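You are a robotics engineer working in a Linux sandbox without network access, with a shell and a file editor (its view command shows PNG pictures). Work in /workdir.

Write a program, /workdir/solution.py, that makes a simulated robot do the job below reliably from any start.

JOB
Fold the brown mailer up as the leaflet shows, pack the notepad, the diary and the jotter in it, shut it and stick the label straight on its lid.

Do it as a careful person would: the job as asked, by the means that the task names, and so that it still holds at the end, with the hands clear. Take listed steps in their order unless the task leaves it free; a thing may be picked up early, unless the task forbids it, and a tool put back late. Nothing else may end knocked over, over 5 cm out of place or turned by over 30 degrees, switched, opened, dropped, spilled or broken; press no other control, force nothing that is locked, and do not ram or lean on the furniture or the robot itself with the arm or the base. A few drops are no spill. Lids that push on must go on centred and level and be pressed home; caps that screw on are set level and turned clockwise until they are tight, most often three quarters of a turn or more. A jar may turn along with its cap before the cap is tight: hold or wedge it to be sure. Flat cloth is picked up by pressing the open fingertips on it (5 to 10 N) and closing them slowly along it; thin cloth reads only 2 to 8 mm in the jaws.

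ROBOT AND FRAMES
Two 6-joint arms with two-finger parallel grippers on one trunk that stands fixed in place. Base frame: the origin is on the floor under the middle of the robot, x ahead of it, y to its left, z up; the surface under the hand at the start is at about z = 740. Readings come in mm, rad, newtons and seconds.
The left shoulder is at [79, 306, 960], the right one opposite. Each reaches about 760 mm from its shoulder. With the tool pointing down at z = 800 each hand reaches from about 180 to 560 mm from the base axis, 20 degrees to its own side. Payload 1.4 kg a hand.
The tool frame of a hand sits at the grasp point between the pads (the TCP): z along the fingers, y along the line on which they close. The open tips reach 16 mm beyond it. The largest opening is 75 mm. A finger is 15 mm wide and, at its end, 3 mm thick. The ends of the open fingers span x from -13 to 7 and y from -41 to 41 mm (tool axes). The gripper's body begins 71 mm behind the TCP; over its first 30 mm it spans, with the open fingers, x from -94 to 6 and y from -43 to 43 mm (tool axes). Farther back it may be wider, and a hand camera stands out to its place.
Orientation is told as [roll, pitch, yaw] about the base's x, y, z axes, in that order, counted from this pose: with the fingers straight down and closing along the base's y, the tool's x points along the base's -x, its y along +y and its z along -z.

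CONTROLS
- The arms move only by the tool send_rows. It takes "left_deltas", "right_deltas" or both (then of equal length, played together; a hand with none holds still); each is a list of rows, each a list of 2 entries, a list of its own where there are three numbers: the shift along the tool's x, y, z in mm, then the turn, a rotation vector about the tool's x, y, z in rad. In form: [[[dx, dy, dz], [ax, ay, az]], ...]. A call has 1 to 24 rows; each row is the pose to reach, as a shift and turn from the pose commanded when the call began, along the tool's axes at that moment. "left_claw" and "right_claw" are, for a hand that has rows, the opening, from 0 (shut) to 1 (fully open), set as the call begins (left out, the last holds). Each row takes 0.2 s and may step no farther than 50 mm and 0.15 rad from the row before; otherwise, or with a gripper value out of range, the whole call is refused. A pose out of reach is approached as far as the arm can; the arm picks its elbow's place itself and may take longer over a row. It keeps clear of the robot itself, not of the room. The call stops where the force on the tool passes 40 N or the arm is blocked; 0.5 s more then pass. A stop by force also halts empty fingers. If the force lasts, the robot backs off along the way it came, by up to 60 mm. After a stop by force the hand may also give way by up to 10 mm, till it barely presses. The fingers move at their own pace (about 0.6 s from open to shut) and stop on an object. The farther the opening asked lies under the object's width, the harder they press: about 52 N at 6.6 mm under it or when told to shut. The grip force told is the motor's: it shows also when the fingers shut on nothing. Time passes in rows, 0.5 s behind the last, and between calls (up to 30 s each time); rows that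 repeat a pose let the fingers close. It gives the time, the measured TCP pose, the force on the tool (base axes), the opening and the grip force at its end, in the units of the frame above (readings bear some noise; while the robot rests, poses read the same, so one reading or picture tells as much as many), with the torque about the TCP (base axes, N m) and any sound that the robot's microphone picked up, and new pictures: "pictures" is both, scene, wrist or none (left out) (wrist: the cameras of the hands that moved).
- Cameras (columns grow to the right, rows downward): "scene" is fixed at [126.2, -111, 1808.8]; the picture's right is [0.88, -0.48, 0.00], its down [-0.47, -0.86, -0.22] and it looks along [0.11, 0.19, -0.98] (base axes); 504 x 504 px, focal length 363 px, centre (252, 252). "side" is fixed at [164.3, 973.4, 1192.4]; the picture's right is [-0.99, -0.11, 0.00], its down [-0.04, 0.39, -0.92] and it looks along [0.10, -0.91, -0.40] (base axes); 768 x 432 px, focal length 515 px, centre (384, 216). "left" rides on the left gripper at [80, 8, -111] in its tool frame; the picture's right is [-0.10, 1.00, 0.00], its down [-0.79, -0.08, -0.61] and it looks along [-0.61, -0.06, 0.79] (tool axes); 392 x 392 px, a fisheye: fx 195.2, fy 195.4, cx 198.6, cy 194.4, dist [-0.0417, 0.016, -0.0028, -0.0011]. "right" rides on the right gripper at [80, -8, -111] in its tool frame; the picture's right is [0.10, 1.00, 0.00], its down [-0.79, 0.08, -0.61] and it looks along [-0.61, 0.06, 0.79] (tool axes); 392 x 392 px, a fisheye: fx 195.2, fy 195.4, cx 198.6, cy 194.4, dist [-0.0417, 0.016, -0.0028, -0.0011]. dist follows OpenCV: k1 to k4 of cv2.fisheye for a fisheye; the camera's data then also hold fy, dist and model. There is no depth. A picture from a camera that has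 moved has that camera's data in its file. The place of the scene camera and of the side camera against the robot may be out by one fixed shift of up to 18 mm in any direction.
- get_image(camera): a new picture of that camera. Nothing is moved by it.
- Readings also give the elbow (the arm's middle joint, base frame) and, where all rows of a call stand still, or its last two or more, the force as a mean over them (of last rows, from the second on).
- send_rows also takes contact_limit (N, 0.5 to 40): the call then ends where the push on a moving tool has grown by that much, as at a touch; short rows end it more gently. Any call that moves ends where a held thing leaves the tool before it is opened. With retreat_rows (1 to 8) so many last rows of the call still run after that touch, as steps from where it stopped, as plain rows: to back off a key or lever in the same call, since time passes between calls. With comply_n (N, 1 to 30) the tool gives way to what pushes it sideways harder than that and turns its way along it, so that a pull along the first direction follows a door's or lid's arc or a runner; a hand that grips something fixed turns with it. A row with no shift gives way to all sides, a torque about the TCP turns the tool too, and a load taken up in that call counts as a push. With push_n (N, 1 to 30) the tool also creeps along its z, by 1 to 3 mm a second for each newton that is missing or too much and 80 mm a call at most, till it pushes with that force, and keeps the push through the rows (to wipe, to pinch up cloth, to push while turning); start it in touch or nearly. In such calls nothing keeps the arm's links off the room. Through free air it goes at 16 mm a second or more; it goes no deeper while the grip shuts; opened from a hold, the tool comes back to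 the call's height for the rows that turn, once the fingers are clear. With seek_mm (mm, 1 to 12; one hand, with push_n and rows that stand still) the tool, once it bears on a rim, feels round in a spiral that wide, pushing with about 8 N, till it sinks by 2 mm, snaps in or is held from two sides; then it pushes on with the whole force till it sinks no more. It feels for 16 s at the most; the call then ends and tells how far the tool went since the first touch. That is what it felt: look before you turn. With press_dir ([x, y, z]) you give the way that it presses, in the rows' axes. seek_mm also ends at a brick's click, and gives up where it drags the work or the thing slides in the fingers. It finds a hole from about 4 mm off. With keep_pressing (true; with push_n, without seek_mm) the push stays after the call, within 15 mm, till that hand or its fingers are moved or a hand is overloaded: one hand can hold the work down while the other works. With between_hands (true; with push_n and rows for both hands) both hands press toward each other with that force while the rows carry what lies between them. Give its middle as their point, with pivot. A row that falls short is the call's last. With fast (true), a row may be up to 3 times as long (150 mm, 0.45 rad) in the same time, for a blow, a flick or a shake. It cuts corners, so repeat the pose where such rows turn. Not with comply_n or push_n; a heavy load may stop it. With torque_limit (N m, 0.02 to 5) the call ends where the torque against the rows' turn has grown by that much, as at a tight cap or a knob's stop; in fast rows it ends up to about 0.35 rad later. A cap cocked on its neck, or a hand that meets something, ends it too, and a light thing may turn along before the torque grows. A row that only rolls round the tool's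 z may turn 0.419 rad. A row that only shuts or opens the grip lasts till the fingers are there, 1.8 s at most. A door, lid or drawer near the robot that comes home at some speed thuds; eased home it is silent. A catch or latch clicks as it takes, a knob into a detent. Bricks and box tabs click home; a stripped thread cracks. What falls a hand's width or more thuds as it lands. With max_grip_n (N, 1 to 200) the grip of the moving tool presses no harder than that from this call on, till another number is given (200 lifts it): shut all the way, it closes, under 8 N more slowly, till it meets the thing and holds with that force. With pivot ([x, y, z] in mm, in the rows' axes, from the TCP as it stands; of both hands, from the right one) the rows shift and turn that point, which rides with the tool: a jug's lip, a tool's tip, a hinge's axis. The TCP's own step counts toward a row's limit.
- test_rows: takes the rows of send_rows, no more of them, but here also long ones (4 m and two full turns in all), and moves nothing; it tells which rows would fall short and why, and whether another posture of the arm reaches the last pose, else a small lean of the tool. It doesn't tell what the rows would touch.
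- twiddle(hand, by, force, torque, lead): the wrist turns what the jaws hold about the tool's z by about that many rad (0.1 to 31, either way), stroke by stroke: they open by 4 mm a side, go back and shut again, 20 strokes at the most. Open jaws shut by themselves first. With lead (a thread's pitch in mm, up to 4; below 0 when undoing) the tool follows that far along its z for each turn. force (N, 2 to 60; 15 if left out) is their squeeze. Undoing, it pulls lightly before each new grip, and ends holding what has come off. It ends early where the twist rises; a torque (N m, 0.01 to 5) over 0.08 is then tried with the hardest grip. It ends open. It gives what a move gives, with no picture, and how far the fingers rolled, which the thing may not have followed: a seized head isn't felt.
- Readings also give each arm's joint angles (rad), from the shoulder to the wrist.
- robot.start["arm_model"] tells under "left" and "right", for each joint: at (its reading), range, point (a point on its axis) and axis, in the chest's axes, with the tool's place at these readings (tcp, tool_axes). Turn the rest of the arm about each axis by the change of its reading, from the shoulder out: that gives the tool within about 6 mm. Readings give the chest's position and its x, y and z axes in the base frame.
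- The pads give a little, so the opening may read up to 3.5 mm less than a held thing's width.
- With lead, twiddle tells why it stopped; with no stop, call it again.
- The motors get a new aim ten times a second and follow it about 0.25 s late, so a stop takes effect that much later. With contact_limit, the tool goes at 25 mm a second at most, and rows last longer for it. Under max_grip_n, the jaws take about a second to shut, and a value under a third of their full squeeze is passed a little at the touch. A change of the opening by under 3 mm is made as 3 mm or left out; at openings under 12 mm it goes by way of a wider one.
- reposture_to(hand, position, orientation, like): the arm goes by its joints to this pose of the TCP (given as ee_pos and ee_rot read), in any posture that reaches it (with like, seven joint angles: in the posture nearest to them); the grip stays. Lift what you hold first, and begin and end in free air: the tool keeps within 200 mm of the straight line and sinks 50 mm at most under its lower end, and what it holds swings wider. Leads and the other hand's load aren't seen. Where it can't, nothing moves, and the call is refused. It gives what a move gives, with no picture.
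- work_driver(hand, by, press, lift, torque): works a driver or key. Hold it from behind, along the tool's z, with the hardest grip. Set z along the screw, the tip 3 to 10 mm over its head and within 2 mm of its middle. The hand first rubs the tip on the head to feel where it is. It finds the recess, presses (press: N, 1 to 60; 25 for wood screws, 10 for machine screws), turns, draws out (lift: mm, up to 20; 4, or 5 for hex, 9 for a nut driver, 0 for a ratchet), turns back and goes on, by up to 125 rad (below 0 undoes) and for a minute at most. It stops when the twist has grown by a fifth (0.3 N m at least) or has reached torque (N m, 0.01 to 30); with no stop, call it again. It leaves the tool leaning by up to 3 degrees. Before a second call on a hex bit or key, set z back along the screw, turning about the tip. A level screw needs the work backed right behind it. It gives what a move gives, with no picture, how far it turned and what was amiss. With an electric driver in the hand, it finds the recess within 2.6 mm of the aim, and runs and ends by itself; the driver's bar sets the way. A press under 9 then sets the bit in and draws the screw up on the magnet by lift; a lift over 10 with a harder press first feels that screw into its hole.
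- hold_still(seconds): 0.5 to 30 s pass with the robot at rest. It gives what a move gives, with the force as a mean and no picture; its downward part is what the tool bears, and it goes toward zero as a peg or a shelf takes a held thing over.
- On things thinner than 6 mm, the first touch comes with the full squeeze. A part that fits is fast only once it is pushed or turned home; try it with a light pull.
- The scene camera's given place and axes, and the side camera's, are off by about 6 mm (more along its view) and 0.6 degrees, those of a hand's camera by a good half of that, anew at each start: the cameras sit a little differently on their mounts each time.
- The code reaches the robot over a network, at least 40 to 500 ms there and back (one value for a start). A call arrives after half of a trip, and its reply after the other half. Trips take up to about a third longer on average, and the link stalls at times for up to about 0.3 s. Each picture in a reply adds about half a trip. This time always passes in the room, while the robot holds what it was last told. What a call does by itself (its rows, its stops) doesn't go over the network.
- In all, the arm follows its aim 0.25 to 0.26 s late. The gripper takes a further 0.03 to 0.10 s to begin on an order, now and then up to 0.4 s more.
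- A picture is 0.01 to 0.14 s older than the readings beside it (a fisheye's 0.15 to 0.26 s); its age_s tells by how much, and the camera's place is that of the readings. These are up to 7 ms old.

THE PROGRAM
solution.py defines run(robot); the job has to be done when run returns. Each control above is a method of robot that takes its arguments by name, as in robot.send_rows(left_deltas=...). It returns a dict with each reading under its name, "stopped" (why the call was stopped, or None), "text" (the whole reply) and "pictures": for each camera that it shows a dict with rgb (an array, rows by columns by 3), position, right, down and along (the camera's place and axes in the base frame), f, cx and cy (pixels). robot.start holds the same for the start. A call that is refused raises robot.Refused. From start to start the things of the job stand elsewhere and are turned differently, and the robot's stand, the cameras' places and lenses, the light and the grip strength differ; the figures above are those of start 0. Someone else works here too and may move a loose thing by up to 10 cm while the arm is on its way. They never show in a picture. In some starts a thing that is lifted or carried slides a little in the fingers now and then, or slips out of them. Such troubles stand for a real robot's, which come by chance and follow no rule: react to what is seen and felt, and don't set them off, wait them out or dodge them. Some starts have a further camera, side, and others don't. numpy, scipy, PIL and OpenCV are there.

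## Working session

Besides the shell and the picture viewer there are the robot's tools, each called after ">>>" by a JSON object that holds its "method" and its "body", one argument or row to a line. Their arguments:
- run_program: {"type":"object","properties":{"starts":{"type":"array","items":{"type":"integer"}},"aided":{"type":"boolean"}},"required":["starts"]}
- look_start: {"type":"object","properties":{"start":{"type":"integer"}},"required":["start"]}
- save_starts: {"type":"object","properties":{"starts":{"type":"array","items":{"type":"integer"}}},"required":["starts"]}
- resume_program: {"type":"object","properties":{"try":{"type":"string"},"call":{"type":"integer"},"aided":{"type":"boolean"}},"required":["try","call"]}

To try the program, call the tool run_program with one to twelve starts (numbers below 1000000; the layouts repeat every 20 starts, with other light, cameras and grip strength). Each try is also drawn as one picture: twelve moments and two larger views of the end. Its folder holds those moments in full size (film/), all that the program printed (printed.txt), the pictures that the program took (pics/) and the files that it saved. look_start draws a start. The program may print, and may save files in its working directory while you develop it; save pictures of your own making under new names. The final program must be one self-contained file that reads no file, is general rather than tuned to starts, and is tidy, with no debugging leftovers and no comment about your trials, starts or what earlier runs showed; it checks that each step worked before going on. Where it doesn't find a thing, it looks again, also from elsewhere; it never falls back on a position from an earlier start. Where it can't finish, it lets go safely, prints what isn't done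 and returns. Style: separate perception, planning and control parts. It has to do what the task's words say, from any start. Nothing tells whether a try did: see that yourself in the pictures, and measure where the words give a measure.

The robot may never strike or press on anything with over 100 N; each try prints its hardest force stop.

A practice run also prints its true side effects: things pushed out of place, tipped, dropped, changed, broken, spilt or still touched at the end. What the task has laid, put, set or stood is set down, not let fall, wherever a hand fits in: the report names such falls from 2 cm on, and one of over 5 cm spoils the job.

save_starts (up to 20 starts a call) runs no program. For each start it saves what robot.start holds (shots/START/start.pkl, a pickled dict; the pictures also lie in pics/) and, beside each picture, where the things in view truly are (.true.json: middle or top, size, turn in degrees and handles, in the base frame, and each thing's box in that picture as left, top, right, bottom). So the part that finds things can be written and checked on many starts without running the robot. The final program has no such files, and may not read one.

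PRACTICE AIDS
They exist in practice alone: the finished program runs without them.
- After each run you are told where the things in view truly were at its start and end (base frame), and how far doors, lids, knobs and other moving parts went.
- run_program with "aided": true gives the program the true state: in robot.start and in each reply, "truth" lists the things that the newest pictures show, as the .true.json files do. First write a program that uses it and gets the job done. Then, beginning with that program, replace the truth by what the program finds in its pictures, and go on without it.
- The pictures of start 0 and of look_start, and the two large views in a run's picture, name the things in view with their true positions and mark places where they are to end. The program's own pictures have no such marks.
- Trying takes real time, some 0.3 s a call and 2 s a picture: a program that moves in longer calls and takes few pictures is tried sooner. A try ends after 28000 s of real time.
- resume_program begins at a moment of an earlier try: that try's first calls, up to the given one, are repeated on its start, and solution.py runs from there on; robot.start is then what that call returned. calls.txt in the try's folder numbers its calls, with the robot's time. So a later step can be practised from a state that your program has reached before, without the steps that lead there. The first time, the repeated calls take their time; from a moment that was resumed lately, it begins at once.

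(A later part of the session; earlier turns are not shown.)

```bash
cd /workdir && cat src/h_folder.py
```

```text
class BoxFolder(Worker):
    """Folds the flat blank up into an open box.

    A crease keeps only about half of the angle that it is bent by, so the panels are overfolded, and one hand
    holds the box while the other works.
    """

    def place_blank(self):
        self.scene.locate()
        stations = Stations(self.scene)
        if not self.stands_at(stations.raising):
            self.repeat("the blank does not slide into place", LEFT, lambda: self.drag(stations.route(self.box), CARD),
                        lambda: self.stands_at(stations.raising), tries=4)

    def raise_back_wall(self):
        def attempt():
            if self.folds["left wing"] < 9:
                self.fold("left wing", 9, LEFT, lambda: self.pry_wing(LEFT), {"left wing": 12}, tries=5)
            self.swing_lid_up(LEFT)

        self.fold("back", 32, LEFT, attempt, {"back": 45, "left wing": 14, "lid": 0})

    def raise_front_wall(self):
        def attempt():
            self.tip_back(LEFT)
            self.scene.locate({"tilt": 42, "back": self.folds["back"]})
            self.repeat("the front wall is not caught", RIGHT, lambda: self.catch_front_wall(RIGHT),
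                        lambda: self.pinches(RIGHT))
            self.bend_front_wall(RIGHT, Stations(self.scene).folding)

        self.fold("front", 40, RIGHT, attempt, {"front": 52, "tilt": 0})
        self.fold("front", 80, LEFT, lambda: self.overfold_front_wall(LEFT),
                  {"front": 90, "left front ear": -41, "right front ear": -41})

    def fold_ears(self):
        for hand in HANDS:
            if hand == RIGHT:
                self.repeat("the front wall is not caught", LEFT, lambda: self.take_front_wall(LEFT),
                            lambda: self.pinches(LEFT), {"front": 90})
                self.lift_off([RIGHT], 90)
                self.rig.move({RIGHT: self.aim(RIGHT, (-40, 200, 130), (20, 5, 20))})
                self.scene.locate({"back": self.folds["back"]})
            for wall in ("front", "back"):
                ear = f"{hand} {wall} ear"
                self.fold(ear, 60, hand, lambda: self.fold_ear(hand, wall), {ear: 88, wall: self.folds[wall]})

    def fold_right_wall(self):
        self.fold("right outer", 25, RIGHT, lambda: self.raise_side(RIGHT), {"right outer": 40, "back": self.folds["back"]})
        self.hold_floor(RIGHT)
        self.let_go(LEFT)
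        self.rig.move({LEFT: self.aim(LEFT, (-30, 180, 170), (-45, 10, 40))})
        self.scene.locate({"back": self.folds["back"]})
        self.repeat("the lid is not caught", LEFT, lambda: self.take_lid(LEFT),
                    lambda: self.pinches(LEFT) and self.folds["back"] > 78, {"back": 88, "lid": 2})
        self.lift_off([RIGHT], 120)
        self.rig.move({RIGHT: [self.aim(RIGHT, place, (0, 10, 42)) for place in ((-25, 200, 150), (-15, 228, 95))]})
        self.scene.locate({"right outer": self.folds["right outer"]})
        self.rig.move({RIGHT: self.aim(RIGHT, (-12, 218, 64), (0, 10, 42))})
        self.lock_side(RIGHT, self.folds["right outer"], 5)
        self.release_lid(LEFT)
        self.scene.locate({"back": 85, "left wing": 0})

    def fold_left_wall(self):
        stations = Stations(self.scene)
        self.under_flap(LEFT, stations.rolling)
        self.lock_side(LEFT, 30, 0)
        self.let_go(LEFT, 30, 80)
        self.scene.locate({"back": 90})
        self.carry(RIGHT, stations.packing)
        self.let_go(RIGHT, 30, 80)
        self.step_aside(RIGHT)
        self.scene.locate({f"{hand} {crease}": self.folds[f"{hand} {crease}"] for hand in HANDS for crease in ("outer", "inner")})
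        if min(self.folds[f"{hand} {crease}"] for hand in HANDS for crease in ("outer", "inner")) < 80:
            raise Failed("a side wall has sprung open")
        self.scene.lock({"front": 90.0, "back": 90.0, **{f"{hand} {crease}": angle for hand in HANDS
                                                         for crease, angle in LOCKED_SIDE.items()}})

    # ---- Back wall -----------------------------------------------------------

    def pry_wing(self, hand):
        """Lift the lid's wing off the table by the friction of one fingertip pushed against its edge."""
        rig, holder, turn = self.rig, OTHER[hand], (0, 5, 15)
        radius, preload, out, up = 48.5, 9.0, vec(0, 1, 0), vec(0, 0, 1)
        rig.move({holder: self.aim(holder, (165, 50, 50), (0, 10, 20)),
                  hand: self.aim(hand, (180, 160, 50), turn, point=OUTER_PAD)}, claws={hand: FULL_OPENING, holder: 0}, rest=1)
        self.hold(holder, (165, 50, CARD), (0, 10, 20), 22)
        self.scene.locate()
        self.touch({hand: self.aim(hand, (180, 152, 0), turn, point=OUTER_PAD)})
        start = self.here(hand)
        start[1] = 144
        rig.move(self.braced(hand, [self.aim(hand, start, turn, -push * out - 3.5 * up, OUTER_PAD) for push in (5, 5, preload)]),
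                 speed=10, rest=1)
        crease, aims = self.here(hand) - radius * out, []
        for rise in np.r_[0, 0, np.cumsum(np.minimum(np.linspace(0.8, 5, 40), 3.0))][:25]:
            _, radial, tangent = rx(min(np.degrees(rise / radius), 55)).T
            aims.append(self.aim(hand, crease + radius * radial, turn,
                                 -preload * radial + 2 * min(rise / 6, 1) * tangent, OUTER_PAD))
        rig.move(self.braced(hand, aims))
        away = self.aim(hand, crease + (radius + 18) * radial, turn, point=OUTER_PAD)
        rig.move(self.braced(hand, [aims[-1].relaxed(), away]), speed=100)
        self.lift_off([holder], 60)

    def on_lid(self, hand, angle, radius, v, turn, moment=0.0, gap=1.5, point=TIP, roll=False):
        """A fingertip on the lid's outer face while the back wall stands at this angle; the hand may roll with it."""
        radial, _, tangent = ry(-angle).T
        aim = self.aim(hand, vec(59, v, CARD / 2) + radius * radial - gap * tangent, turn, moment / radius * tangent, point)
        aim.R = aim.R @ rz(roll * SIDE[hand] * min(angle, 90))
        return aim

    def swing_lid_up(self, hand):
        """Slip a finger under the raised wing and on under the lid, and swing lid and back wall up together."""
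        rig, holder, flat, held = self.rig, OTHER[hand], (0, 0, 60), (-90, 22, 25)
        spot = max(-42, 295 - self.box.p[0]), 0
        rig.move({hand: self.aim(hand, (185, 165, 40), flat, point=OUTER_PAD), holder: self.aim(holder, (*spot, 50), held)},
                 claws={hand: FULL_OPENING, holder: 0})
        self.hold(holder, (*spot, CARD), held, 22)
        rig.move({hand: [self.aim(hand, place, flat, point=OUTER_PAD) for place in ((185, 160, 6), (185, 135, 5))]}, speed=50)
        rig.move(self.braced(hand, [self.aim(hand, (185, v, 5), flat, force, OUTER_PAD) for v, force in (
            (115, (0, -2, 1)), (98, (0, -2.5, 1.5)), (82, (0, -2.5, 1.5)))]), speed=30, rest=1)
        rig.move(self.braced(hand, [
            self.on_lid(hand, angle, radius, v, flat, moment, point=OUTER_PAD, roll=True) for angle, radius, moment, v in (
                (8, 125, 250, 82), (15, 123, 400, 82), (30, 120, 420, 82), (45, 118, 420, 82), (60, 116, 420, 82),
                (75, 116, 420, 82), (90, 116, 400, 82), (107, 116, 380, 82), (90, 120, 200, 82), (70, 124, 50, 82),
                (50, 128, 0, 82), (42, 128, 0, 175))]), speed=100, rest=1)
        self.lift_off([holder], 60)

    # ---- Front wall ----------------------------------------------------------

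    def wall(self, name, angle, tilt=0.0):
        """The frame in which the front or back wall, at this crease angle, stands upright."""
        return panel_poses({name: angle}, tipped(self.box, tilt))[name] @ panel_poses({name: 90})[name].inv()

    def tip_back(self, hand):
        """Press the raised lid down, so that the floor and the front wall rise off the table."""
        turn = (-90, 25, 35)
        self.rig.move({hand: [self.aim(hand, (60, 200, 160), (-45, 10, 45)), self.aim(hand, (0, 170, 175), turn),
                              self.aim(hand, (10, 60, 175), turn)],
                       OTHER[hand]: self.aim(OTHER[hand], (-50, 260, 170), (-90, 20, 15))})
        self.rig.move({hand: [self.on_lid(hand, angle, 175, 60, turn, gap=-4) for angle in (85, 68, 50, 35, 22)]},
                      speed=120, rest=1)

    def catch_front_wall(self, hand):
        frame, turn = self.wall("front", self.folds["front"], self.folds["tilt"]), (-90, 0, 20)
        self.rig.move({hand: self.aim(hand, (-59, 70, 85), turn, frame=frame)}, claws={hand: 45})
        self.rig.move({hand: self.aim(hand, (-59, 60, 34), turn, frame=frame)}, speed=80, rest=1)
        self.rig.grip(hand, 0, 8, max_grip_n=30)

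    def bend_front_wall(self, hand, goal):
        """Crease the pinched front wall by pressing the floor back onto the table, and take the blank to the goal."""
        rig, other, turn, tilt = self.rig, OTHER[hand], (-90, 0, 20), self.folds["tilt"]
        rig.move({other: [self.by(other, rig[other].aim, (0, 60, 40)), self.aim(other, (60, 250, 150), (-60, 10, 40))]})
        rig.move({hand: [self.aim(hand, (-59, 60, 34), turn, (0, 0, -7), frame=self.wall("front", 100 * s, tilt * (1 - s)))
                         for s in (0.2, 0.5, 0.8, 1.0)]}, speed=80, rest=1)
        self.scene.locate({"front": 99, "tilt": 0})
        grip = vec(-59, *self.here(hand)[1:])
        rig.move({hand: [self.aim(hand, grip + (0, 0, 2), turn, frame=self.box.toward(goal, s)) for s in (0, 0.5, 1)]
                  + [self.aim(hand, grip, turn, (0, 0, -3), frame=goal)]}, speed=80, rest=1)
        self.scene.box = goal
        self.scene.locate({"front": 90})
        rig.move({hand: self.aim(hand, grip, turn, (0, 0, -2), frame=self.wall("front", 60))})
        self.let_go(hand)

    def overfold_front_wall(self, hand):
        """Press the front wall nearly flat, so that it springs back to upright; the other hand stays on the floor."""
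        rig, holder, held = self.rig, OTHER[hand], (-90, 0, 42)

        def on(angle, moment=0.0, gap=2.0, turn=(0, 0, 25)):
            backward, _, tangent = ry(angle).T
            radius = np.interp(angle, (110, 145), (40, 46))
            return self.aim(hand, vec(-59, 24, CARD / 2) - radius * backward - gap * tangent, turn,
                            moment / radius * (tangent + 0.3 * backward))

        under = (-85, 25, 25)
        over = [self.aim(hand, (-80, 130, 150), (-45, 10, 25)), self.aim(hand, (-112, 44, 100), under)]
        if rig[holder].aim.force.any():
            rig.move({hand: over}, claws={hand: 0})
        else:
            rig.move({holder: [self.aim(holder, (-10, 80, 90), held), self.aim(holder, (25, 55, 50), held)], hand: over},
                     claws=dict.fromkeys(HANDS, 0))
            self.hold(holder, (25, 55, CARD), held, 22)
        rig.move({hand: self.aim(hand, (-112, 24, 26), under)})
        rig.move(self.braced(hand, [on(*step) for step in (
            (48, 0, 14, under), (62, 50, 6, under), (80, 200, 5, (-85, 20, 25)), (98, 340, 6, (-60, 10, 25)),
            (115, 400, 7, (-25, 0, 25)), (130, 460, 5), (145, 750), (157, 1050), (164, 1300))]), speed=80, rest=2)
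        rig.move(self.braced(hand, [on(*step) for step in (
            (160, 600), (145, 400, 3), (125, 250, 5), (105, 80, 10), (90, 0, 25), (90, 0, 45))]), speed=80)
        rig.move({hand: self.aim(hand, (-100, 90, 100), (20, 0, 15))})

    def on_front_wall(self, hand, angle, force=NO_FORCE, rise=0.0, at=(36, 34)):
        return self.aim(hand, (-59, at[0], at[1] + rise), (-90, 0, 42), force, frame=self.wall("front", angle))

    def take_front_wall(self, hand):
        rig, angle = self.rig, self.folds["front"]
        rig.move({hand: [self.aim(hand, (-40, 130, 130), (-45, 10, 35)), self.on_front_wall(hand, angle, rise=50)]},
                 claws={hand: 30})
        rig.move({hand: self.on_front_wall(hand, angle)}, speed=80, rest=1)
        rig.grip(hand, 0, 7, max_grip_n=45)
        rig.move({hand: [self.on_front_wall(hand, angle, (0, 0, -8)), self.on_front_wall(hand, 90, (0, 0, -8))]}, rest=1)

    # ---- Ears ----------------------------------------------------------------

    def on_ear(self, hand, wall, angle, push=0.0):
        """A fingertip on the outer face of the ear of the front or back wall."""
        s, t = (1 if wall == "back" else -1), np.radians(angle)
        radial, tangent = vec(-s * np.sin(t), np.cos(t), 0), vec(-s * np.cos(t), -np.sin(t), 0)
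        lean = self.box.inv() @ self.wall(wall, self.folds[wall] - np.interp(angle, (90, 170), (0, 3.5 + 3.5 * s)))
        if wall == "back":
            turn = (0, np.interp(angle, (0, 95, 120), (10, 20, 22)), np.interp(angle, (20, 70, 160), (45, 38, 15)))
            gap = np.interp(angle, (0, 90, 150), (6, 2, 6))
        else:
            turn = (50, np.interp(angle, (-40, 0), (0, 5)), np.interp(angle, (-40, 95), (10, 25)))
            gap = 5
        return self.aim(hand, lean(vec(59 * s, 105, 32) + 39 * radial - gap * tangent), turn, push * lean.R @ tangent)

    def fold_ear(self, hand, wall):
        start = min(self.folds[f"{hand} {wall} ear"], 0.0)
        if wall == "back":
            lean = self.box.inv() @ self.wall(wall, self.folds[wall])
            behind = [np.maximum(lean(place), (0, 0, 5.5)) for place in ((80, 144, 76), (78, 144, 40))]
            behind = [self.aim(hand, place, (0, 12, 45)) for place in behind]
            approach = [self.by(hand, behind[0], shift) for shift in ((-10, 45, 110), (0, 36, 36))]
        else:
            behind = [self.on_ear(hand, wall, start - 22)]
            approach = [self.by(hand, behind[0], (0, 0, 70))]
        swing = [self.on_ear(hand, wall, angle, np.interp(angle - start, (0, 30, 100, 170), (0, 1.0, 1.6, 2.2)))
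                 for angle in np.linspace(start, 176 if wall == "back" else 160, 9)]
        self.rig.move({hand: approach}, claws={hand: 0})
        self.rig.move({hand: behind + swing}, speed=100, rest=1)
        back = [self.on_ear(hand, wall, angle) for angle in (145, 125, 105, 85, 65)]
        self.rig.move({hand: back + [self.by(hand, back[-1], (0, 30, 70))]}, speed=100, rest=1)

    # ---- Side walls ----------------------------------------------------------

    def on_side(self, hand, angles, radius, u, turn, moment=0.0, drag=0.0, gap=4.5, point=TIP):
        """A fingertip on the inner wall's outer face, at the angles of the side's three creases."""
        place = vec(u, 108.2, CARD / 2)
        for angle, length in zip(np.cumsum(angles), (58.1, 6.9, radius)):
            _, radial, tangent = rx(angle).T
            place = place + length * radial
        force = moment / (radius + (65 if angles[1] < 10 else 7)) * (tangent + drag * radial)
        return self.aim(hand, place - gap * tangent, turn, force, point)

    def raise_side(self, hand):
        """The other hand lifts the box by its front wall, so that a finger gets under the side flap and swings it up."""
        rig, holder, low = self.rig, OTHER[hand], (0, 8, 37)
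        at = self.here(holder)[1:]
        rig.move({holder: self.on_front_wall(holder, 90, at=at)})
        rig.move({hand: [self.aim(hand, (-30, 240, 130), low), self.aim(hand, (-30, 240, 48), low)],
                  holder: self.on_front_wall(holder, 90, (0, 0, 1), rise=75, at=at)}, speed=120, rest=1)
        rig.move({hand: self.aim(hand, (-30, 196, 46), low)}, speed=80)
        swing = [self.on_side(hand, (angle, 0, 0), 34, u, turn, moment) for angle, u, turn, moment in (
            (30, -28, low, 200), (45, -24, low, 220), (65, -20, (0, 14, 40), 260), (88, -15, (0, 20, 35), 330))]
        rig.move({hand: swing[0], holder: self.on_front_wall(holder, 90, rise=-1, at=at)}, speed=80)
        rig.move({hand: swing[0], holder: self.on_front_wall(holder, 90, (0, 0, -18), at=at)}, rest=1)
        rig.move(self.braced(hand, swing), speed=100, rest=1)
        away = [self.aim(hand, (-22, 235, 85), low), self.aim(hand, (-22, 220, 170), low)]
        rig.move(self.braced(hand, [aim.relaxed() for aim in swing[:0:-1]] + away), rest=1)

    def hold_floor(self, hand):
        turn = (0, 30, 20)
        self.rig.move({hand: [self.aim(hand, (-15, 130, 140), turn), self.aim(hand, (-14, 50, 90), turn)]}, claws={hand: 0})
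        self.hold(hand, (-14, 50, CARD), turn, 18)

    def astride_lid(self, hand, angle, radius, v, opening, force=NO_FORCE):
        """The fork about the lid's side edge, its rear finger at the lid's outer face."""
        aim = self.on_lid(hand, angle, radius, v, (0, 0, 60), point=fingertip(opening), roll=True)
        slant = np.interp(self.box.p[1], (30, 150), (0, 22)) * np.interp(angle, (30, 85), (1, 0))
        return Aim(aim.place, rz(slant) @ aim.R, self.box.R @ force, aim.point)

    def take_lid(self, hand):
        """Pinch the lid from the side and hold the back wall upright by it."""
        rig, start = self.rig, self.folds["back"] - 9
        rig.move({hand: [self.aim(hand, (60, 200, 170), (-30, 0, 50)), self.astride_lid(hand, start, 122, 175, 56)]},
                 claws={hand: 56})
        rig.move({hand: self.astride_lid(hand, start, 120, 80, 56)}, speed=100)
        rig.move(self.braced(hand, [self.astride_lid(hand, angle, 108, 80, 56, push * ry(-angle)[:, 2])
                                    for angle, push in ((start + 12, 0.5), (75, 2), (90, 3))]), speed=100)
        rig.move({hand: [self.astride_lid(hand, 90, 108, 80, opening, (-3, 0, 0)) for opening in (28, 3)]},
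                 claws={hand: 0}, rest=5, max_grip_n=50)
        rig.move({hand: self.astride_lid(hand, 90, 108, 80, 3, (-5, 0, -22))}, rest=1)

    def release_lid(self, hand):
        """Let the lid go, and on the way out bend its raised wing back out of the side flap's way."""
        rig = self.rig
        rig.move({hand: rig[hand].aim.relaxed()}, rest=1)
        rig.grip(hand, 40)
        aim = rig[hand].aim
        rig.move({hand: [self.by(hand, aim, shift) for shift in ((0, 48, 10), (42, 48, 10), (42, 80, 10))]
                  + [self.aim(hand, (60, 190, 150), (-45, 10, 45))]}, speed=100, rest=1)

    def lock_side(self, hand, start, pull):
        """Swing the side flap up, roll its inner wall over the ears and click its tabs into the floor."""
        rig, finger, upright = self.rig, fingertip(-60), (0, 30, 0)

        def on(angles, radius, turn, *push):
            return self.on_side(hand, angles, radius, -12, turn, *push, point=finger)

        rig.move(self.braced(hand, [self.on_side(hand, (start, 0, 0), 42, -12, (0, 10, 42), 60),
                                    self.on_side(hand, (62, 0, 0), 30, -12, (0, 20, 42), 180)], 0.6, pull), speed=80)
        rig.move(self.braced(hand, [on((88, 3, 3), 22, (0, 28, 35), 300, 0, 4.5)], 0.6, pull), claws={hand: 60}, rest=1)
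        rig.move(self.braced(hand, [
            on((90, 25, 12), 22, (0, 30, 25), 220, 0.3, 4), on((90, 50, 14), 22, (0, 30, 15), 240, 0.3, 3),
            on((90, 75, 16), 20, (0, 30, 5), 250, 0.4, 2), on((90, 90, 20), 18, upright, 260, 0.4, 1.5),
            self.aim(hand, (-8, 75, 32), upright, (0, 2, -3), finger),
            self.aim(hand, (-8, 76, 25), upright, (0, 2, -2), finger)], 0.6, pull), speed=50, rest=1)
        clicks = rig.clicks
        rig.move({hand: self.aim(hand, (-8, 105, 22), upright)}, claws={hand: 0}, rest=5, max_grip_n=200)
        rig.move({hand: self.aim(hand, self.here(hand), upright, (0, 0, -25))}, claws={hand: 0})
        for squeeze in (14, 10, 8, 6, 4):
            if rig.clicks < clicks + 2:
                rig.grip(hand, 0, 4, max_grip_n=squeeze)
        rig.move({hand: rig[hand].aim.shifted(0, (0, 0, -10))}, rest=1)
        if rig.clicks == clicks:
            raise Failed(f"the {hand} wall does not click into the floor")
        self.scene.lock({f"{hand} {crease}": angle for crease, angle in LOCKED_SIDE.items()})

    def under_flap(self, hand, goal):
        """The other hand tilts the box by its finished wall, so that a finger gets under the flat flap."""
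        rig, holder, low, turn = self.rig, OTHER[hand], (0, 10, 45), (0, 25, 0)
        rig.move({holder: rig[holder].aim.relaxed()}, rest=1)
        rig.grip(holder, 25)
        rig.move({holder: self.aim(holder, (-5, 105, 30), turn)}, rest=1)
        rig.grip(holder, 0, 4, max_grip_n=200)
        grip = self.here(holder)

        def held(roll, force=NO_FORCE):
            frame = self.box @ about(vec(0, -110 * SIDE[hand], 0), rx(SIDE[hand] * roll))
            return self.aim(holder, grip, turn, force, frame=frame)

        rig.move({holder: held(0)})
        self.scene.box = goal
        rig.move({holder: [held(0, (0, 0, -2)), held(15, (0, 0, -4))],
                  hand: [self.aim(hand, (-12, 250, 150), low), self.aim(hand, (-12, 245, 50), low)]}, claws={hand: 0}, rest=1)
        rig.move({hand: self.aim(hand, (-12, 198, 46), low)}, speed=80)
        rig.move({hand: self.on_side(hand, (30, 0, 0), 34, -12, low, 200), holder: held(0, (0, 0, -20))}, speed=60, rest=1)

    def carry(self, hand, goal):
        """Slide the box to the goal by the wall that this hand pinches."""
        arm = self.rig[hand]
        held = self.box.inv() @ Pose(arm.tip(), arm.aim.R)
        aims = [Aim(pose.p + (0, 0, 3), pose.R) for pose in (self.box.toward(goal, s) @ held for s in (0, 0.5, 1))]
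        self.rig.move({hand: aims + [aims[-1].shifted((0, 0, -3), (0, 0, -3))]}, speed=80, rest=1)
        self.scene.box = goal
```

```bash
cd /workdir && cat src/i_packer.py src/j_lid.py src/k_label.py src/l_run.py
```

```text
class Packer(Worker):
    """Slides the books out of the mailer's way and, later, stacks them in it; the left hand does both."""

    def others(self, book, among=BOOKS):
        return [self.scene.books[name] for name in among if name != book]

    def grasp(self, book, among=BOOKS):
        return plan_grasp(self.rig[LEFT].model, self.scene.books[book], self.others(book, among))

    def sight(self, book, pictures=None):
        """Find a book again, searching for it if need be; tells whether it lay where it was thought to be."""
        before = self.scene.books[book]
        found = find_book(pictures, book) if pictures else None
        for point in (before.p, *((x, y, before.p[2]) for x, y in ((450, 330), (300, 330), (560, 230), (430, 480)))):
            found = found or find_book(self.look_at(LEFT, vec(*point)), book)
        if not found:
            raise Failed(f"the {book} is not found")
        self.scene.books[book] = found
        return np.linalg.norm(found.p - before.p) < 12 and abs(wrap(found.yaw - before.yaw, 180)) < 10

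    def make_room(self):
        scene, stations = self.scene, Stations(self.scene)

        def room(points, at_goal=True):
            return stations.room_for_books(self.box, points) if at_goal else clearance(BLANK_PATCHES, [self.box], points)

        for _ in range(10):
            books = [b for b in BOOKS if room(footprint(scene.books[b], BOOK)) < 10 or not self.grasp(b)]
            if not books:
                return
            self.slide_one(books, BOOKS, room)
        raise Failed("the books cannot be got out of the way")

    def slide_one(self, books, among, room):
        """Slide the one of these books that has the freest way."""
        scene = self.scene
        plans = {b: plan_slide(self.rig[LEFT].model, scene.books[b], self.others(b, among), scene.table, room) for b in books}
        book = min(books, key=lambda b: plans[b][2] if plans[b] else np.inf)
        if not plans[book]:
            raise Failed(f"the {book} is out of reach")
        if not self.sight(book):
            return
        goal, R, _ = plans[book]
        top = Aim(scene.books[book].p, R)
        try:
            self.travel(LEFT, top.shifted((0, 0, 50)), claws={LEFT: 0})
            self.touch({LEFT: top})
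            self.press([LEFT], 5)
            self.slide({LEFT: [vec(*goal[:2], self.rig[LEFT].aim.place[2])]})
            self.lift_off([LEFT], 50)
        except Blocked:
            self.back_off(LEFT)
        scene.books[book] = Pose(goal, scene.books[book].R)
        self.sight(book)

    def pack(self):
        for layer, book in enumerate(BOOKS):
            for _ in range(4):
                try:
                    self.stow(self.fetch(book, BOOKS[layer:]), layer)
                except Blocked:
                    self.set_down()
                if self.lies_packed(book, layer):
                    break
            else:
                raise Failed(f"the {book} does not get into the mailer")

    def fetch(self, book, among):
        """Pick a book up; gives the hand's lean."""
        rig = self.rig
        self.sight(book)
        for _ in range(6):
            grasp = self.grasp(book, among)
            if not grasp:
                self.slide_one([book], among, lambda points, _: clearance([patch(-70, 70, -120, 150)], [self.box], points))
                continue
            self.travel(LEFT, book_aim(*grasp, 110), claws={LEFT: FULL_OPENING})
            if self.sight(book, self.scene.look(LEFT)):
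                break
        else:
            raise Failed(f"the {book} cannot be taken")
        pose, lean = grasp
        seen = self.scene.books[book]
        pose = Pose(seen.p, pose.R @ rz(wrap(seen.yaw - pose.yaw, 180)))
        rig.move({LEFT: book_aim(pose, lean, 26)}, rest=1)
        rig.move({LEFT: book_aim(pose, lean, 4)}, speed=30, rest=1)
        rig.grip(LEFT, 0, 6, max_grip_n=45)
        if abs(rig[LEFT].width - BOOK[1]) > 6:
            raise Blocked(f"the {book} is not between the fingers")
        rig.move({LEFT: book_aim(pose, lean, 28)}, speed=60)
        return lean

    def in_box(self, lean, u, v, z, force=NO_FORCE):
        """The hand with a book across the box, tilted so that the gripper keeps off the upright lid."""
        return Aim(self.box((u, v, z)), self.box.R @ ry(-8) @ rz(-90) @ hand_axes(0, lean, 0), force, BOOK_GRIP)

    def stow(self, lean, layer):
        rig, rest = self.rig, 8 + BOOK[2] * layer
        self.travel(LEFT, self.in_box(lean, -15, 215, 32))
        self.scene.locate()
        rig.move({LEFT: [self.in_box(lean, *place, 76) for place in ((-15, 200), (-15, 60), (-6, 0))]}, speed=150, rest=1)
        rig.move({LEFT: self.in_box(lean, 0, 0, rest + 17)}, speed=80)
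        rig.move({LEFT: [self.in_box(lean, 0, 0, rest + 1), self.in_box(lean, 0, 0, rest, (0, 0, -2))]}, speed=25, rest=1)
        rig.grip(LEFT, 63, 2)
        rig.move({LEFT: [self.in_box(lean, 0, 0, rest + 4), self.in_box(lean, -12, 0, 95)]}, speed=80)
        rig.move({LEFT: self.in_box(lean, -20, 20, 125)}, rest=1)

    def set_down(self):
        """After a stop: put a book that is still held down below the hand, and clear the hand."""
        rig, arm = self.rig, self.rig[LEFT]
        with suppress(Blocked):
            if abs(arm.width - BOOK[1]) < 6:
                rig.move({LEFT: arm.aim.shifted((0, 0, TABLE_Z + 2 - arm.aim.place[2]))}, speed=25, contact_limit=8)
        with suppress(Blocked):
            rig.grip(LEFT, 68)
        self.back_off(LEFT)

    def lies_packed(self, book, layer):
        inside = table_grid(6, (-24, 25), (-40, 41), CARD + BOOK[2] * (layer + 1))
        picture = self.scene.look(LEFT)[0]
        seen = picture.at(cover(picture, book), self.box(inside)).mean()
        self.rig.move({LEFT: self.in_box(0, -25, 215, 130)})
        return seen > 0.3


class LidCloser(Worker):
    """Folds the lid's tuck flap and wings and shuts the lid with all three inside."""

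    def fold_flaps(self):
        self.scene.locate({"lid": self.folds["lid"]})
        self.repeat("the lid is not caught", LEFT, lambda: self.pinch_lid(LEFT), lambda: self.pinches(LEFT))
        self.fold("tuck", 60, RIGHT, lambda: self.fold_tuck(RIGHT), {"tuck": 74})
        for hand in (RIGHT, LEFT):
            self.repeat(f"the {hand} wing does not fold", hand, lambda: self.fold_wing(hand), lambda: self.pinches(hand, 2))
            self.folds[f"{hand} wing"] = 172.0
            self.leave_lid(OTHER[hand])
        self.leave_lid(LEFT)
        self.scene.locate({"left wing": 102, "right wing": 102, "tuck": self.folds["tuck"], "lid": 1})

    def shut(self):
        def attempt():
            self.hold_rim(LEFT)
            self.swing_lid_down(RIGHT)
            self.let_go(LEFT, 0, 60)

        self.fold("lid", 82, RIGHT, attempt, {"lid": 90})

    def at_lid_edge(self, hand, u, v, force=NO_FORCE, opening=0.0, z=106):
        """The fork from the side at the upright lid, closing along u, its webs turned away from the tuck flap."""
        return self.aim(hand, (u, v, z), (90, 0, 48), force, fingertip(opening))

    def pinch_lid(self, hand):
        rig = self.rig
        self.travel(hand, self.at_lid_edge(hand, 30, 200, z=160), claws={hand: 40})
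        rig.move({hand: [self.at_lid_edge(hand, 57, 165, z=130), self.at_lid_edge(hand, 58, 80)]}, speed=120)
        rig.grip(hand, 0, 5, max_grip_n=200)
        rig.move({hand: self.at_lid_edge(hand, 58, 80, (0, 0, -12))}, rest=1)

    def fold_tuck(self, hand):
        """Crease the tuck flap and swing it over with one finger.

        It is left short of square, for it is its spring against the front wall that keeps the lid shut.
        """
        rig, hinge, opening = self.rig, vec(59, 0, 173.5), 64

        def on(angle, push, gap, radius):
            backward, _, radial = ry(-angle).T
            return self.aim(hand, hinge + (0, -5, 0) + radius * radial + gap * backward, (-90, 0, 45), -push * backward,
                            fingertip(-opening))

        def held(angle, radius=20):
            return self.aim(hand, hinge + (0, -5, radius), (-90, 0, 32), frame=self.box @ about(hinge, ry(-angle)))

        self.travel(hand, self.aim(hand, (20, 150, 230), (-90, 10, 50)), claws={hand: 45})
        if self.folds["tuck"] < 25:
            rig.move({hand: self.aim(hand, (50, 40, 245), (-90, 5, 45))})
            rig.move({hand: held(0)}, speed=100)
            rig.grip(hand, 0, 4, max_grip_n=200)
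            rig.move({hand: [held(angle) for angle in (30, 60, 82)]}, rest=1)
            rig.move({hand: held(45)})
            rig.grip(hand, 30, 2)
        rig.move({hand: [held(45, 70), self.by(hand, on(45, 0, 25, 34), (0, 10, 25))]}, claws={hand: opening})
        rig.move(self.braced(hand, [on(*step) for step in (
            (45, 0, 14, 34), (50, 3, 4, 34), (75, 7, 3, 32), (100, 7.5, 2, 30), (125, 7.5, 2, 30))]), speed=60, rest=1)
        back = [on(*step) for step in ((100, 2, 4, 30), (70, 0, 8, 32), (45, 0, 25, 34))]
        rig.move(self.braced(hand, back + [self.by(hand, back[-1], (0, 30, 25))]), speed=100, rest=1)

    def fold_wing(self, hand):
        """Swing the wing round with one finger, then squeeze it flat on the lid and keep hold of both."""
        rig, opening = self.rig, 64

        def on(angle, push, gap):
            backward, radial, _ = rz(angle).T
            u, v, _ = vec(59, 97.5, 0) + np.interp(angle, (75, 140), (37, 31)) * radial + gap * backward
            return self.at_lid_edge(hand, u, v, push * (0.2 * radial - backward), opening)

        if self.here(hand)[2] > 170:
            rig.move({hand: self.aim(hand, (20, 170, 215), (-60, 5, 45))})
        self.travel(hand, self.at_lid_edge(hand, 20, 190, opening=opening, z=150), claws={hand: opening})
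        rig.move({hand: [self.at_lid_edge(hand, 80, v, opening=opening, z=z) for v, z in ((168, 125), (134, 106))]}, speed=120)
        rig.move(self.braced(hand, [on(*step) for step in (
            (0, 0, 8), (25, 3.5, 4), (50, 4.5, 2), (75, 4.5, 2), (100, 4, 2), (125, 3.5, 2), (140, 3, 2))]), speed=80, rest=1)
        rig.move(self.braced(hand, [self.at_lid_edge(hand, 56, 72)]), claws={hand: 0}, rest=5, max_grip_n=200)
        rig.move({hand: self.at_lid_edge(hand, 56, 72, (0, 0, -8))}, rest=1)

    def leave_lid(self, hand):
        self.rig.move({hand: self.rig[hand].aim.relaxed()})
        self.rig.move({hand: [self.at_lid_edge(hand, 42, 78), self.at_lid_edge(hand, 38, 100),
                              self.at_lid_edge(hand, 38, 165, z=135)]}, claws={hand: 64}, speed=120)

    def hold_rim(self, hand):
        self.rig.move({hand: [self.aim(hand, (10, 170, 130), (0, 0, 60)), self.aim(hand, (15, 103, 90), (0, 0, 64))]},
                      claws={hand: 0})
        self.hold(hand, (15, 102, 64), (0, 0, 64), 18)

    def swing_lid_down(self, hand):
        """Press the tuck flap against the wings, and take that corner down into the box wedged in the fork."""
        rig, hinge, start = self.rig, vec(59, 10, 59.5), max(self.folds["lid"], 0.0)

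        def lean(lid):
            return np.interp(lid, (25, 70), (0, 22))

        def on_tuck(lid, tuck, radius, gap, opening, push=0.0, slant=0.0):
            backward, _, radial = ry(-lid - tuck).T
            place = hinge + 114 * ry(-lid)[:, 2] + radius * radial + gap * backward
            return self.aim(hand, place, (-90, lean(lid), 25), push * ry(-lid - tuck - slant)[:, 2], fingertip(-opening))

        def on_lid(lid, forward, opening, push):
            backward, _, radial = ry(-lid).T
            return self.aim(hand, hinge + 70 * radial + 2 * backward, (-90, forward, 25), (0, 0, -push), fingertip(opening))

        self.travel(hand, self.aim(hand, (20, 190, 230), (-90, 0, 40)), claws={hand: 54})
        rig.move({hand: on_tuck(start, 35, 40, 15, 54).shifted((0, 0, 20))})
        rig.move(self.braced(hand, [on_tuck(start, tuck, 40, gap, 54, push, 75) for tuck, gap, push in (
            (45, 10, 0), (70, 3, 2), (95, 2, 4.5), (118, 2, 5.5))]), speed=60, rest=1)
        rig.move(self.braced(hand, [on_tuck(lid, 116, min(40, 47 * np.cos(np.radians(lid - lean(lid))) - 2), 1.5, 42, 6, 32)
                                    for lid in np.linspace(start, 76, 8)]), claws={hand: 42}, speed=50, rest=1, loose=True)
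        rig.move(self.braced(hand, [on_lid(82, 5, 50, 7)]), claws={hand: 50}, rest=1, loose=True)
        rig.move(self.braced(hand, [on_lid(90, 0, FULL_OPENING, push) for push in (8, 16)]), claws={hand: FULL_OPENING}, rest=1, loose=True)
        self.lift_off([hand], 90)


class Labeller(Worker):
    """Takes the label off its feeder with the right hand and sticks it on the lid."""

    def stick(self):
        for _ in range(3):
            self.sight()
            plan = plan_label(self.rig[RIGHT].model, self.scene)
            if not plan:
                raise Failed("the label is out of reach")
            hold, station = plan
            if not self.stands_at(station):
                self.repeat("the mailer does not slide into place", LEFT, lambda: self.drag([station], LABEL_PLACE.p[2]),
                            lambda: self.stands_at(station))
            self.take(hold)
            self.lay(hold)
            self.dab()
            return

    def sight(self):
        """Find the label again, from close above it."""
        scene = self.scene
        for _ in range(4):
            pictures = self.look_at(RIGHT, scene.label.p)
            rough = find_label(pictures) or scene.label
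            found, drop = fit_rectangle(pictures[:1], [paleness(pictures[0])], rough, LABEL)
            moved = np.linalg.norm(found.p - scene.label.p) > 20
            scene.label = found
            if drop > 0.6 and not moved:
                return
        raise Failed("the label is not found")

    def take(self, hold):
        """Bring one finger under the label's overhanging end and close on it while rising."""
        rig, label = self.rig, self.scene.label
        self.travel(RIGHT, hold.aim(label, -60, 40, 40), claws={RIGHT: 40})
        rig.move({RIGHT: hold.aim(label, -54, -16, 40)}, speed=100)
        rig.move({RIGHT: hold.aim(label, -31, -16, 40)}, speed=60, rest=1)
        rig.move({RIGHT: hold.aim(label, -30, -4, 16)}, claws={RIGHT: 16}, rest=2, max_grip_n=30)
        rig.move({RIGHT: hold.aim(label, -31, 3)}, claws={RIGHT: 0}, rest=4)
        rig.move({RIGHT: [hold.aim(label, -33, 22), hold.aim(label, -40, 70)]}, speed=60)

    def lay(self, hold):
        """Lower the label onto the lid, far end first, and let it go while the left hand holds it down."""
        rig, turn = self.rig, (-30, 0, 35)
        self.travel(LEFT, self.aim(LEFT, (20, 90, 120), turn), claws={LEFT: 0})
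        self.travel(RIGHT, hold.aim(self.box @ LABEL_PLACE, -12, 85))
        self.scene.locate()
        place = self.box @ LABEL_PLACE
        rig.move({RIGHT: hold.aim(place, -9, 64)}, speed=80, rest=1)
        rig.move({RIGHT: [hold.aim(place, *step) for step in ((-9, 52), (-14, 40), (-22, 25), (-28, 12), (-30, 7))]},
                 speed=40, rest=1)
        spot = LABEL_PLACE((20, 0, 0))
        rig.move({LEFT: self.aim(LEFT, spot + (0, 0, 40), turn)})
        self.hold(LEFT, spot, turn, 8)
        rig.move({RIGHT: hold.aim(place, -30, 6, 14)}, claws={RIGHT: 14}, rest=2)
        rig.move({RIGHT: [hold.aim(place, -45, 6, 14), hold.aim(place, -70, 10, 14)]}, speed=30, rest=1)
        rig.move({RIGHT: hold.aim(place, -60, 80, 14)})
        self.step_aside(RIGHT)
        self.lift_off([LEFT], 15)

    def dab(self):
        """Press the label down from end to end."""
        for u in (0, -18, -36, 36):
            spot = LABEL_PLACE((u, 0, 0))
            self.rig.move({LEFT: self.aim(LEFT, spot + (0, 0, 15), (0, 0, 20))}, claws={LEFT: 0})
            self.hold(LEFT, spot, (0, 0, 20), 6)
            self.lift_off([LEFT], 15)
        self.lift_off([LEFT], 90)


# =============================================================================
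# The job
# =============================================================================

STEPS = (("find the things", Surveyor, Surveyor.survey),
         ("slide the books out of the way", Packer, Packer.make_room),
         ("lay the blank straight", BoxFolder, BoxFolder.place_blank),
         ("raise the back wall", BoxFolder, BoxFolder.raise_back_wall),
         ("raise the front wall", BoxFolder, BoxFolder.raise_front_wall),
         ("fold the ears in", BoxFolder, BoxFolder.fold_ears),
         ("fold the right wall", BoxFolder, BoxFolder.fold_right_wall),
         ("fold the left wall", BoxFolder, BoxFolder.fold_left_wall),
         ("pack the books", Packer, Packer.pack),
         ("fold the lid's flaps", LidCloser, LidCloser.fold_flaps),
         ("shut the lid", LidCloser, LidCloser.shut),
         ("stick the label on", Labeller, Labeller.stick))


def run(robot):
    rig = Rig(robot)
    scene = Scene(rig)
    for index, (_, worker, step) in enumerate(STEPS):
        try:
            step(worker(rig, scene))
        except (Failed, robot.Refused) as trouble:
            print(f"Stopped: {trouble}.")
            print("Not done:", "; ".join(name for name, _, _ in STEPS[index:]) + ".")
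            break
    else:
        print("The mailer is folded, packed, shut and labelled.")
    for hand in HANDS:
        with suppress(robot.Refused):
            Worker(rig, scene).back_off(hand)
```

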